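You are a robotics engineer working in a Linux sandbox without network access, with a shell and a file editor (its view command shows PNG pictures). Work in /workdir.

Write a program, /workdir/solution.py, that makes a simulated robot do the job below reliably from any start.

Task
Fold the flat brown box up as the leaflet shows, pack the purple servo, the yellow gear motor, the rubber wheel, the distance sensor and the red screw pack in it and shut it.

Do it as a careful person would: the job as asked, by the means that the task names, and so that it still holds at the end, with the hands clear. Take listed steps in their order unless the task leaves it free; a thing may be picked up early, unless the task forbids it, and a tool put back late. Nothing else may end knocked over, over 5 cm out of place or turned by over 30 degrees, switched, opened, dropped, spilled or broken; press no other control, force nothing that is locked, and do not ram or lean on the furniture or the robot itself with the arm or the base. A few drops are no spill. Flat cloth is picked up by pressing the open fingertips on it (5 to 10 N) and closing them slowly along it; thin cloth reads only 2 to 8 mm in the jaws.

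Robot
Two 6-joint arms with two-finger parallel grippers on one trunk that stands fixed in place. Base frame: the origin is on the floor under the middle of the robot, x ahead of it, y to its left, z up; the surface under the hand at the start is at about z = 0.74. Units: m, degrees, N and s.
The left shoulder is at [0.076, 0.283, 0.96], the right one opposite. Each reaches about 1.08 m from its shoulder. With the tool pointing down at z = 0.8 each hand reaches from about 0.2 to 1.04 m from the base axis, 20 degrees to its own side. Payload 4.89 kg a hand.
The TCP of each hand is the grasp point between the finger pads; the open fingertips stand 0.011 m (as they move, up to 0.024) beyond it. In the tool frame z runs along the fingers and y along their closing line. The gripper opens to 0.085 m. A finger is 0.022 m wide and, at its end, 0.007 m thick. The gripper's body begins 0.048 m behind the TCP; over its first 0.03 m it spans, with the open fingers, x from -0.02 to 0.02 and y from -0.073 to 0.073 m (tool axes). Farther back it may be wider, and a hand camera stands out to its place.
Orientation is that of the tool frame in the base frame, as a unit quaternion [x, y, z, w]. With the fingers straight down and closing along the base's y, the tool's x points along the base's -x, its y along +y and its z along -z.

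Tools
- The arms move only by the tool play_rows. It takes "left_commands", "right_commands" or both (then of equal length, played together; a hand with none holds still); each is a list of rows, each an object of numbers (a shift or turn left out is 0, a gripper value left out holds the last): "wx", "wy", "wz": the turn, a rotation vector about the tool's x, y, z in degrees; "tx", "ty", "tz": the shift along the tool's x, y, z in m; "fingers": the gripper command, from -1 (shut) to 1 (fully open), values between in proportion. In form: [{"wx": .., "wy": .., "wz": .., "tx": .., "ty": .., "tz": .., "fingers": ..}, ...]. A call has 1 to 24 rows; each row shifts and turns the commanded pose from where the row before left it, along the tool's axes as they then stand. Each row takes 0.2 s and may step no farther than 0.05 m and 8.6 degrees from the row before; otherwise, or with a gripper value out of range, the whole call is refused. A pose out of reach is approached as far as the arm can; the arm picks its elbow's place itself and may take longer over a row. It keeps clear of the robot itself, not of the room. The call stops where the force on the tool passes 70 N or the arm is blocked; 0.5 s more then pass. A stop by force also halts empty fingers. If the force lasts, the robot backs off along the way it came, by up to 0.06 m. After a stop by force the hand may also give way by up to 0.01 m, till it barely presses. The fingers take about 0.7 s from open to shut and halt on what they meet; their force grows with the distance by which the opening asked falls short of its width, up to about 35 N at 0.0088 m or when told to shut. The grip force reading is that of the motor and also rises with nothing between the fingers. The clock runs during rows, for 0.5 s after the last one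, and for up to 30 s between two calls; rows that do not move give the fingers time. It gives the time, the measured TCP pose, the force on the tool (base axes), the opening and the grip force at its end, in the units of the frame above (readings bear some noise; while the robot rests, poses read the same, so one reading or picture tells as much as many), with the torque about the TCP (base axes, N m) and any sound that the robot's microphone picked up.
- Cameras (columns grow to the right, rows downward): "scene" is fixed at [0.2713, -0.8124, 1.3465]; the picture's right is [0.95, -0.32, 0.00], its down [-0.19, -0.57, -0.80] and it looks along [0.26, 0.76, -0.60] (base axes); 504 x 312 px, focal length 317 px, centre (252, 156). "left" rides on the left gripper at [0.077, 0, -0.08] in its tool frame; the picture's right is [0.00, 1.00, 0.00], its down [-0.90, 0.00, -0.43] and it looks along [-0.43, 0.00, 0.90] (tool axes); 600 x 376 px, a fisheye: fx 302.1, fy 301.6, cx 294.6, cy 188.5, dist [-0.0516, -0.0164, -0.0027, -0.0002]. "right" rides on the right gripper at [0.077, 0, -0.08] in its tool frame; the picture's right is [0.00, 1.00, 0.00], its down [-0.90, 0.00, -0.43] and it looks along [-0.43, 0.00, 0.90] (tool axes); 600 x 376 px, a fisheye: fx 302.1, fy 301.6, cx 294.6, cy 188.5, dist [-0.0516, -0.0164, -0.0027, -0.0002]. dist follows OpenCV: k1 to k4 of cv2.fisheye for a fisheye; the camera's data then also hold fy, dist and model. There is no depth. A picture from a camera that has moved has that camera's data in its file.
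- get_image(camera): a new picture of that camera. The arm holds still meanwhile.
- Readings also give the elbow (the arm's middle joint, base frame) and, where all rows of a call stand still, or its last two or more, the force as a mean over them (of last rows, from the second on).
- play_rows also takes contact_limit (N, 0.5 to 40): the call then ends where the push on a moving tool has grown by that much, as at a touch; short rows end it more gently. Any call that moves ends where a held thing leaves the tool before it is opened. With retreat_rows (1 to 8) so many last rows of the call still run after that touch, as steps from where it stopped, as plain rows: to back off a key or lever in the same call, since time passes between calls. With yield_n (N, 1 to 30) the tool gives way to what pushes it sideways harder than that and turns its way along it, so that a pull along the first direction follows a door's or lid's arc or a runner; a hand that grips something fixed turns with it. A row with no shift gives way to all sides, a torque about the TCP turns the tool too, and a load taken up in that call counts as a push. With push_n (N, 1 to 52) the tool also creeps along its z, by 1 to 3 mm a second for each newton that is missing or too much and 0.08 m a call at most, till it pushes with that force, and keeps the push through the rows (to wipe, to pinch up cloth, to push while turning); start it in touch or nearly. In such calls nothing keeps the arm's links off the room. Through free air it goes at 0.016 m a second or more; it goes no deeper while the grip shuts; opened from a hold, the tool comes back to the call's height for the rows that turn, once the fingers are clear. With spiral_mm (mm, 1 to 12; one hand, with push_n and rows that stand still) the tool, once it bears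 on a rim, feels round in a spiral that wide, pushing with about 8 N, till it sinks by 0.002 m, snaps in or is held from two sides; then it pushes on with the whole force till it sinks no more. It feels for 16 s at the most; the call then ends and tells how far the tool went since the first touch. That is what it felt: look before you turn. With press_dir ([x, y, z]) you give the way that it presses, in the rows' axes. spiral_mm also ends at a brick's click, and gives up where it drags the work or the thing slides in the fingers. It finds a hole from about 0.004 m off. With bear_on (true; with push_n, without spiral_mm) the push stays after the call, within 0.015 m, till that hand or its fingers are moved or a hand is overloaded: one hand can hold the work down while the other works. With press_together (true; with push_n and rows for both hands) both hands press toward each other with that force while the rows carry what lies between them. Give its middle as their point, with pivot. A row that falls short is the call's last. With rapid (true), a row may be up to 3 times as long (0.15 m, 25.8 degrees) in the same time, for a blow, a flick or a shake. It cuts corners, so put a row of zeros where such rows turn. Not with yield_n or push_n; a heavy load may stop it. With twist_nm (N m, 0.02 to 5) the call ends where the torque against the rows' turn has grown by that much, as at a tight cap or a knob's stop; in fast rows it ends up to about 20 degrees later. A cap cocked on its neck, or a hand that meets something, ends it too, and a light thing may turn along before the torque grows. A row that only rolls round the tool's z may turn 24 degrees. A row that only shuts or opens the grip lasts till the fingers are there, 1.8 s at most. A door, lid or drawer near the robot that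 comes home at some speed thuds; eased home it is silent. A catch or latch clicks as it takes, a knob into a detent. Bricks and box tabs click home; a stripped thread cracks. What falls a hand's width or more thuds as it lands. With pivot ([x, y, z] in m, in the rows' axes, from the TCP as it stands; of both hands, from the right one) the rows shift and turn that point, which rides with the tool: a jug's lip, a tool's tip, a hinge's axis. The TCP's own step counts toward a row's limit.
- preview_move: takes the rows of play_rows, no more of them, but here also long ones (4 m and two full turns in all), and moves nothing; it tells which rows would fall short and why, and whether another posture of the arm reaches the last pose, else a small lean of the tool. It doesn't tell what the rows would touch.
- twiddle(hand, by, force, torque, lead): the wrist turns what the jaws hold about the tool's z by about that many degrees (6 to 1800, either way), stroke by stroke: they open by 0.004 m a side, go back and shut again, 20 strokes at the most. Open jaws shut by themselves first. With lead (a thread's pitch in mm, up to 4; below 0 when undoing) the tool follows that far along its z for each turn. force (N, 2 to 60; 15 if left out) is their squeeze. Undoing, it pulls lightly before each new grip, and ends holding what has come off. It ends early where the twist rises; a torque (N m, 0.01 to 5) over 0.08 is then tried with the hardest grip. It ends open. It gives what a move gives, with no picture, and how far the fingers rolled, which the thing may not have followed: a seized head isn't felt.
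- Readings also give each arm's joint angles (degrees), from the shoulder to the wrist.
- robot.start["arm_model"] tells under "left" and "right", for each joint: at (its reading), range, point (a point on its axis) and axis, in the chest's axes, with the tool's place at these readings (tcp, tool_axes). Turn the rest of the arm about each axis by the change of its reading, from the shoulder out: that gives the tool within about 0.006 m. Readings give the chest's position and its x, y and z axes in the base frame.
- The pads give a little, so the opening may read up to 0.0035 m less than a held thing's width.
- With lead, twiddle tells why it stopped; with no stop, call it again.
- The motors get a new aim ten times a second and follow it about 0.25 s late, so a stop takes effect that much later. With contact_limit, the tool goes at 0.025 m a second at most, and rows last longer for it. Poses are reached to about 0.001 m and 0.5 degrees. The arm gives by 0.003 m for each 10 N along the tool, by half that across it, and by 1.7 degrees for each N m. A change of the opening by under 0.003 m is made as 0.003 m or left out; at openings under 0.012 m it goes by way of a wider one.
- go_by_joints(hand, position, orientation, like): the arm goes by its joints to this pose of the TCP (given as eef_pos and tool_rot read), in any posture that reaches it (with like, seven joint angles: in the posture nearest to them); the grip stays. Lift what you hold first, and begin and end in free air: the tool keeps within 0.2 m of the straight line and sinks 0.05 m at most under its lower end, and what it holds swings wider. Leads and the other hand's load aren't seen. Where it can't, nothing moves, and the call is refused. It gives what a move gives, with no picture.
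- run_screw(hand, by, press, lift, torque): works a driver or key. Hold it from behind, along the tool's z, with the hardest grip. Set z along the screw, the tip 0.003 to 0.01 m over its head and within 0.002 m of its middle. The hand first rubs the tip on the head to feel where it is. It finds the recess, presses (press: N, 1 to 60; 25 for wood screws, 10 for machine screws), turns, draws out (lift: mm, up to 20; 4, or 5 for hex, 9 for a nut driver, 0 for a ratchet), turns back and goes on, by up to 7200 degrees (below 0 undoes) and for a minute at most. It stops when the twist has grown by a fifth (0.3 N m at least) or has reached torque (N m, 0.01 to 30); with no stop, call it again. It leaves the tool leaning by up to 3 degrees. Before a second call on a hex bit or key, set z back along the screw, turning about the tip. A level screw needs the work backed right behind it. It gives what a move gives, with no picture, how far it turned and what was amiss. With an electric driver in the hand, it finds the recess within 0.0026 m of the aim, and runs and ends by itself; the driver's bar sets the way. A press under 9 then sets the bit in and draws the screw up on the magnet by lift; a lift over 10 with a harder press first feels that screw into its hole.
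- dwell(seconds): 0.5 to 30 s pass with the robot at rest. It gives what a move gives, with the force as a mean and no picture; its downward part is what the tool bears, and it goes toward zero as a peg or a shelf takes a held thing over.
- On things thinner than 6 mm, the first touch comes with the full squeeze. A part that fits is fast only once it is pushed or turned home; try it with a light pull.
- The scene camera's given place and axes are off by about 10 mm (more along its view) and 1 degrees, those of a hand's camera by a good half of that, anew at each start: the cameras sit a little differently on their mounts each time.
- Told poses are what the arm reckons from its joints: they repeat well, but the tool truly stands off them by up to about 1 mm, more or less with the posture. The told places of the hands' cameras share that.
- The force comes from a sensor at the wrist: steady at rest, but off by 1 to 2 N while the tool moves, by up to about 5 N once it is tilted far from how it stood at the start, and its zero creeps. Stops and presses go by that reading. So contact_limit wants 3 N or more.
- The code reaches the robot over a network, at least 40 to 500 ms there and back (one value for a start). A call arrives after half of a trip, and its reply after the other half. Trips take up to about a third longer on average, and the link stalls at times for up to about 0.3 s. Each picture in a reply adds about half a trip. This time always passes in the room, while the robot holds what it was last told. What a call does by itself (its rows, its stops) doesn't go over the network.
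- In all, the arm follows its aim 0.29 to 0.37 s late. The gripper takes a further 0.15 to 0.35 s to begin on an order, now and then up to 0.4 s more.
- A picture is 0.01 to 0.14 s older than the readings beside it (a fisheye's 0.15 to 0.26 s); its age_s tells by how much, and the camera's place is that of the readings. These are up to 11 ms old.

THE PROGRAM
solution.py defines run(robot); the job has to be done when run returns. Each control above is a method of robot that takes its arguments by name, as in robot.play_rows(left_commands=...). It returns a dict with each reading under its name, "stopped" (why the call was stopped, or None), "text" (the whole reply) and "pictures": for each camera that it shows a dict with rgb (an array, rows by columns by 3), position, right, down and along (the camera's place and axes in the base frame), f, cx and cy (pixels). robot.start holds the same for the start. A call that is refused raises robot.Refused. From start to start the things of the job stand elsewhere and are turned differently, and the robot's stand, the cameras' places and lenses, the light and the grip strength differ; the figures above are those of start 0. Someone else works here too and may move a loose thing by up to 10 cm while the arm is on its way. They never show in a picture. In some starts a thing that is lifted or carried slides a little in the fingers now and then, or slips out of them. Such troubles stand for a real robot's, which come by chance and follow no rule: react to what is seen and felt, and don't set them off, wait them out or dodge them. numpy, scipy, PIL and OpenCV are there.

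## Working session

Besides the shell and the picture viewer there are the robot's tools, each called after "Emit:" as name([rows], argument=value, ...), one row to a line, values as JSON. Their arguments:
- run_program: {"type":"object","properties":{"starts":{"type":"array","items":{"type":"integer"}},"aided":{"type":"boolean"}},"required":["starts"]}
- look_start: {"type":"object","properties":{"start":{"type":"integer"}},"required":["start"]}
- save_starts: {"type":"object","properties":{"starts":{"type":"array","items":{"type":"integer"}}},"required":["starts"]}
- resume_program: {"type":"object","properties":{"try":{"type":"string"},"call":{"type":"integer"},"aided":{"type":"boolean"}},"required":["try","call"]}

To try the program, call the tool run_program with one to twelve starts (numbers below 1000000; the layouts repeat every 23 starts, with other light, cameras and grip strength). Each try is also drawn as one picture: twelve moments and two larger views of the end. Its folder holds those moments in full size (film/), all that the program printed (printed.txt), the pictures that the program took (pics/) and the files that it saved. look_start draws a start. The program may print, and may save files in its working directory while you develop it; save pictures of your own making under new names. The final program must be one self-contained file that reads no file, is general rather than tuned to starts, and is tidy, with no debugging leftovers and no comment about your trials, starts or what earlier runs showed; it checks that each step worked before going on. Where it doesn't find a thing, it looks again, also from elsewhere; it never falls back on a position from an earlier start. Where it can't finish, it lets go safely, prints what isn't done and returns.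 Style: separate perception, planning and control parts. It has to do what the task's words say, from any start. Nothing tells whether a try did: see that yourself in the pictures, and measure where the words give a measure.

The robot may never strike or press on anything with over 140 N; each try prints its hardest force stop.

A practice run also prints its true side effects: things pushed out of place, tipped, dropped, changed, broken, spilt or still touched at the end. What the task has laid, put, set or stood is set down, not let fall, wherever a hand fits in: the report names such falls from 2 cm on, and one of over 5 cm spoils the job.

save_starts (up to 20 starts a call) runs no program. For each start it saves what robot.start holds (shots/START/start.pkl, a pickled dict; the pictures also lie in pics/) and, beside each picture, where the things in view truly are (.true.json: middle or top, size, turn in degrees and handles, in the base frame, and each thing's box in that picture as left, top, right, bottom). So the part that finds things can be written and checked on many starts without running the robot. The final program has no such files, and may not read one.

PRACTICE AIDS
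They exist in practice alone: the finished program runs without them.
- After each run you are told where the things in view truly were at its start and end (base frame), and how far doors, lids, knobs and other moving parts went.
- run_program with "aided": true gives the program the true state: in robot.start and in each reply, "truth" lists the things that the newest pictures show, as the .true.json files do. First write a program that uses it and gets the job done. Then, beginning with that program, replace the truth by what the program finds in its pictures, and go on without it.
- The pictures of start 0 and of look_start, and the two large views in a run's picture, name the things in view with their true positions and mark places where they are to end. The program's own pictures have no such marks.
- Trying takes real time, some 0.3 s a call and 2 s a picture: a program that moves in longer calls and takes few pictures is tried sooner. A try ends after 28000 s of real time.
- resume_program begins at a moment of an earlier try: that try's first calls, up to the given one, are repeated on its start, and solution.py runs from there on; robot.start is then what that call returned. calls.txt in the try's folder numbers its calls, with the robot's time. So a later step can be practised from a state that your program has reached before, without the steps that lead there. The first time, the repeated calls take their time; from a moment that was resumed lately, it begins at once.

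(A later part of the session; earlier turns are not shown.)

View /tmp/p094.png

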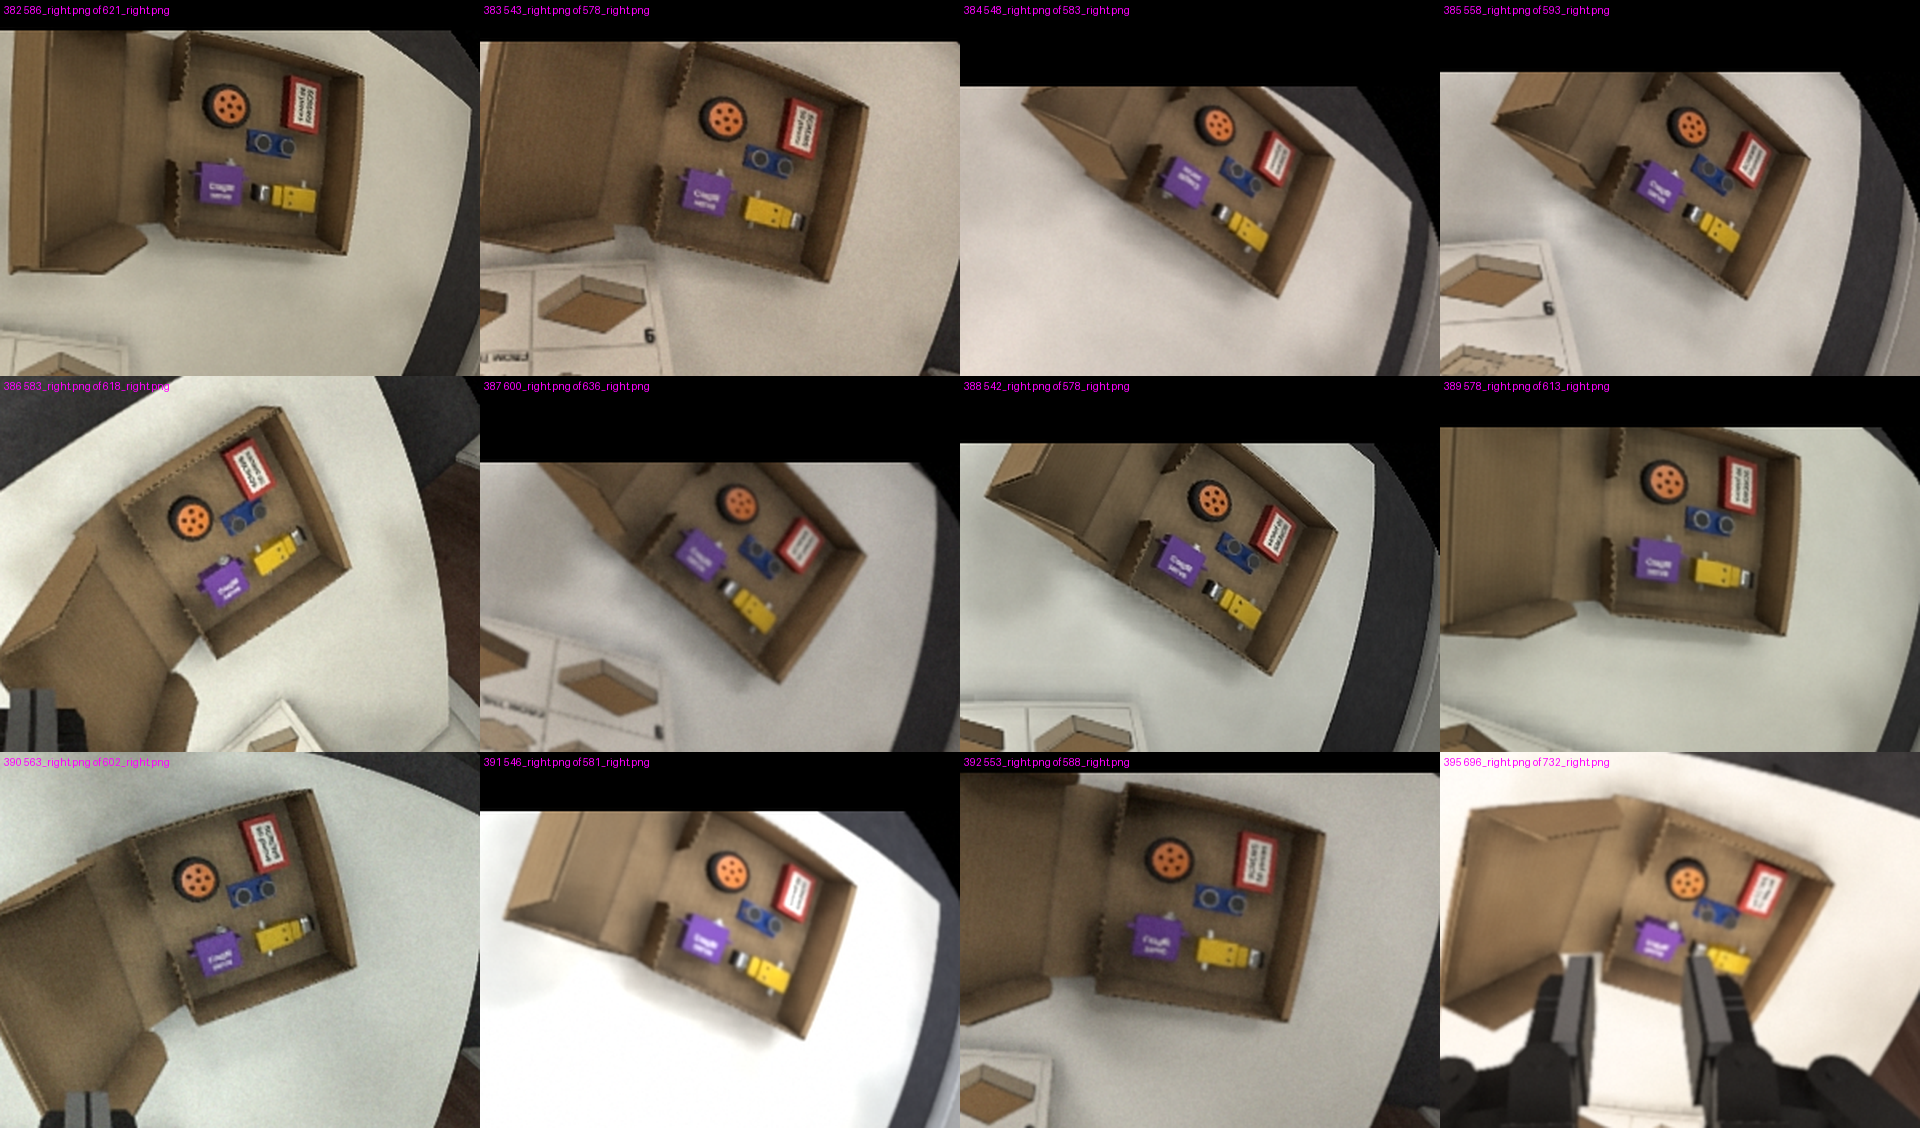

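View /tmp/p095.png

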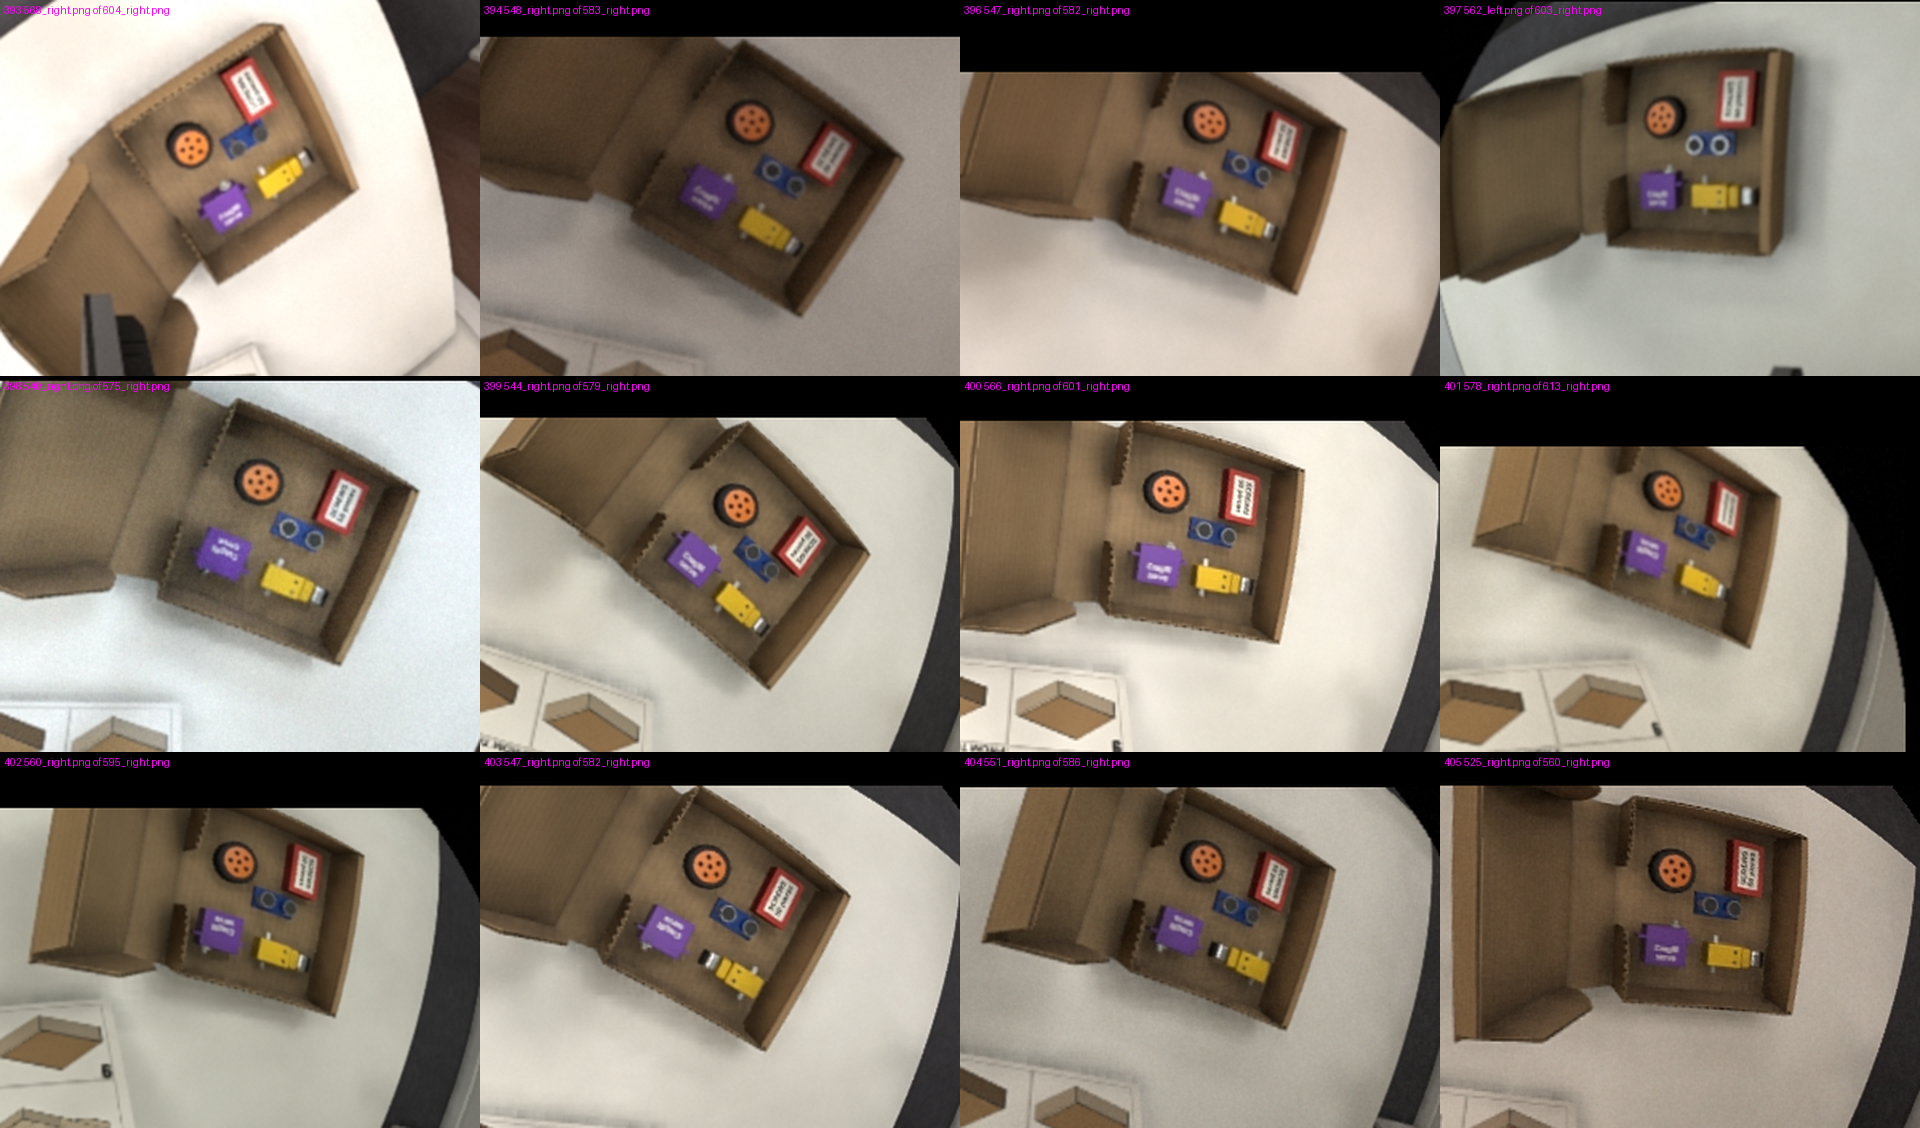

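```bash
cd /workdir; for d in runs/094_* runs/095_*; do cmp -s solution.py $d/solution.py || echo differs $d; done; echo checked
```

```text
checked
```

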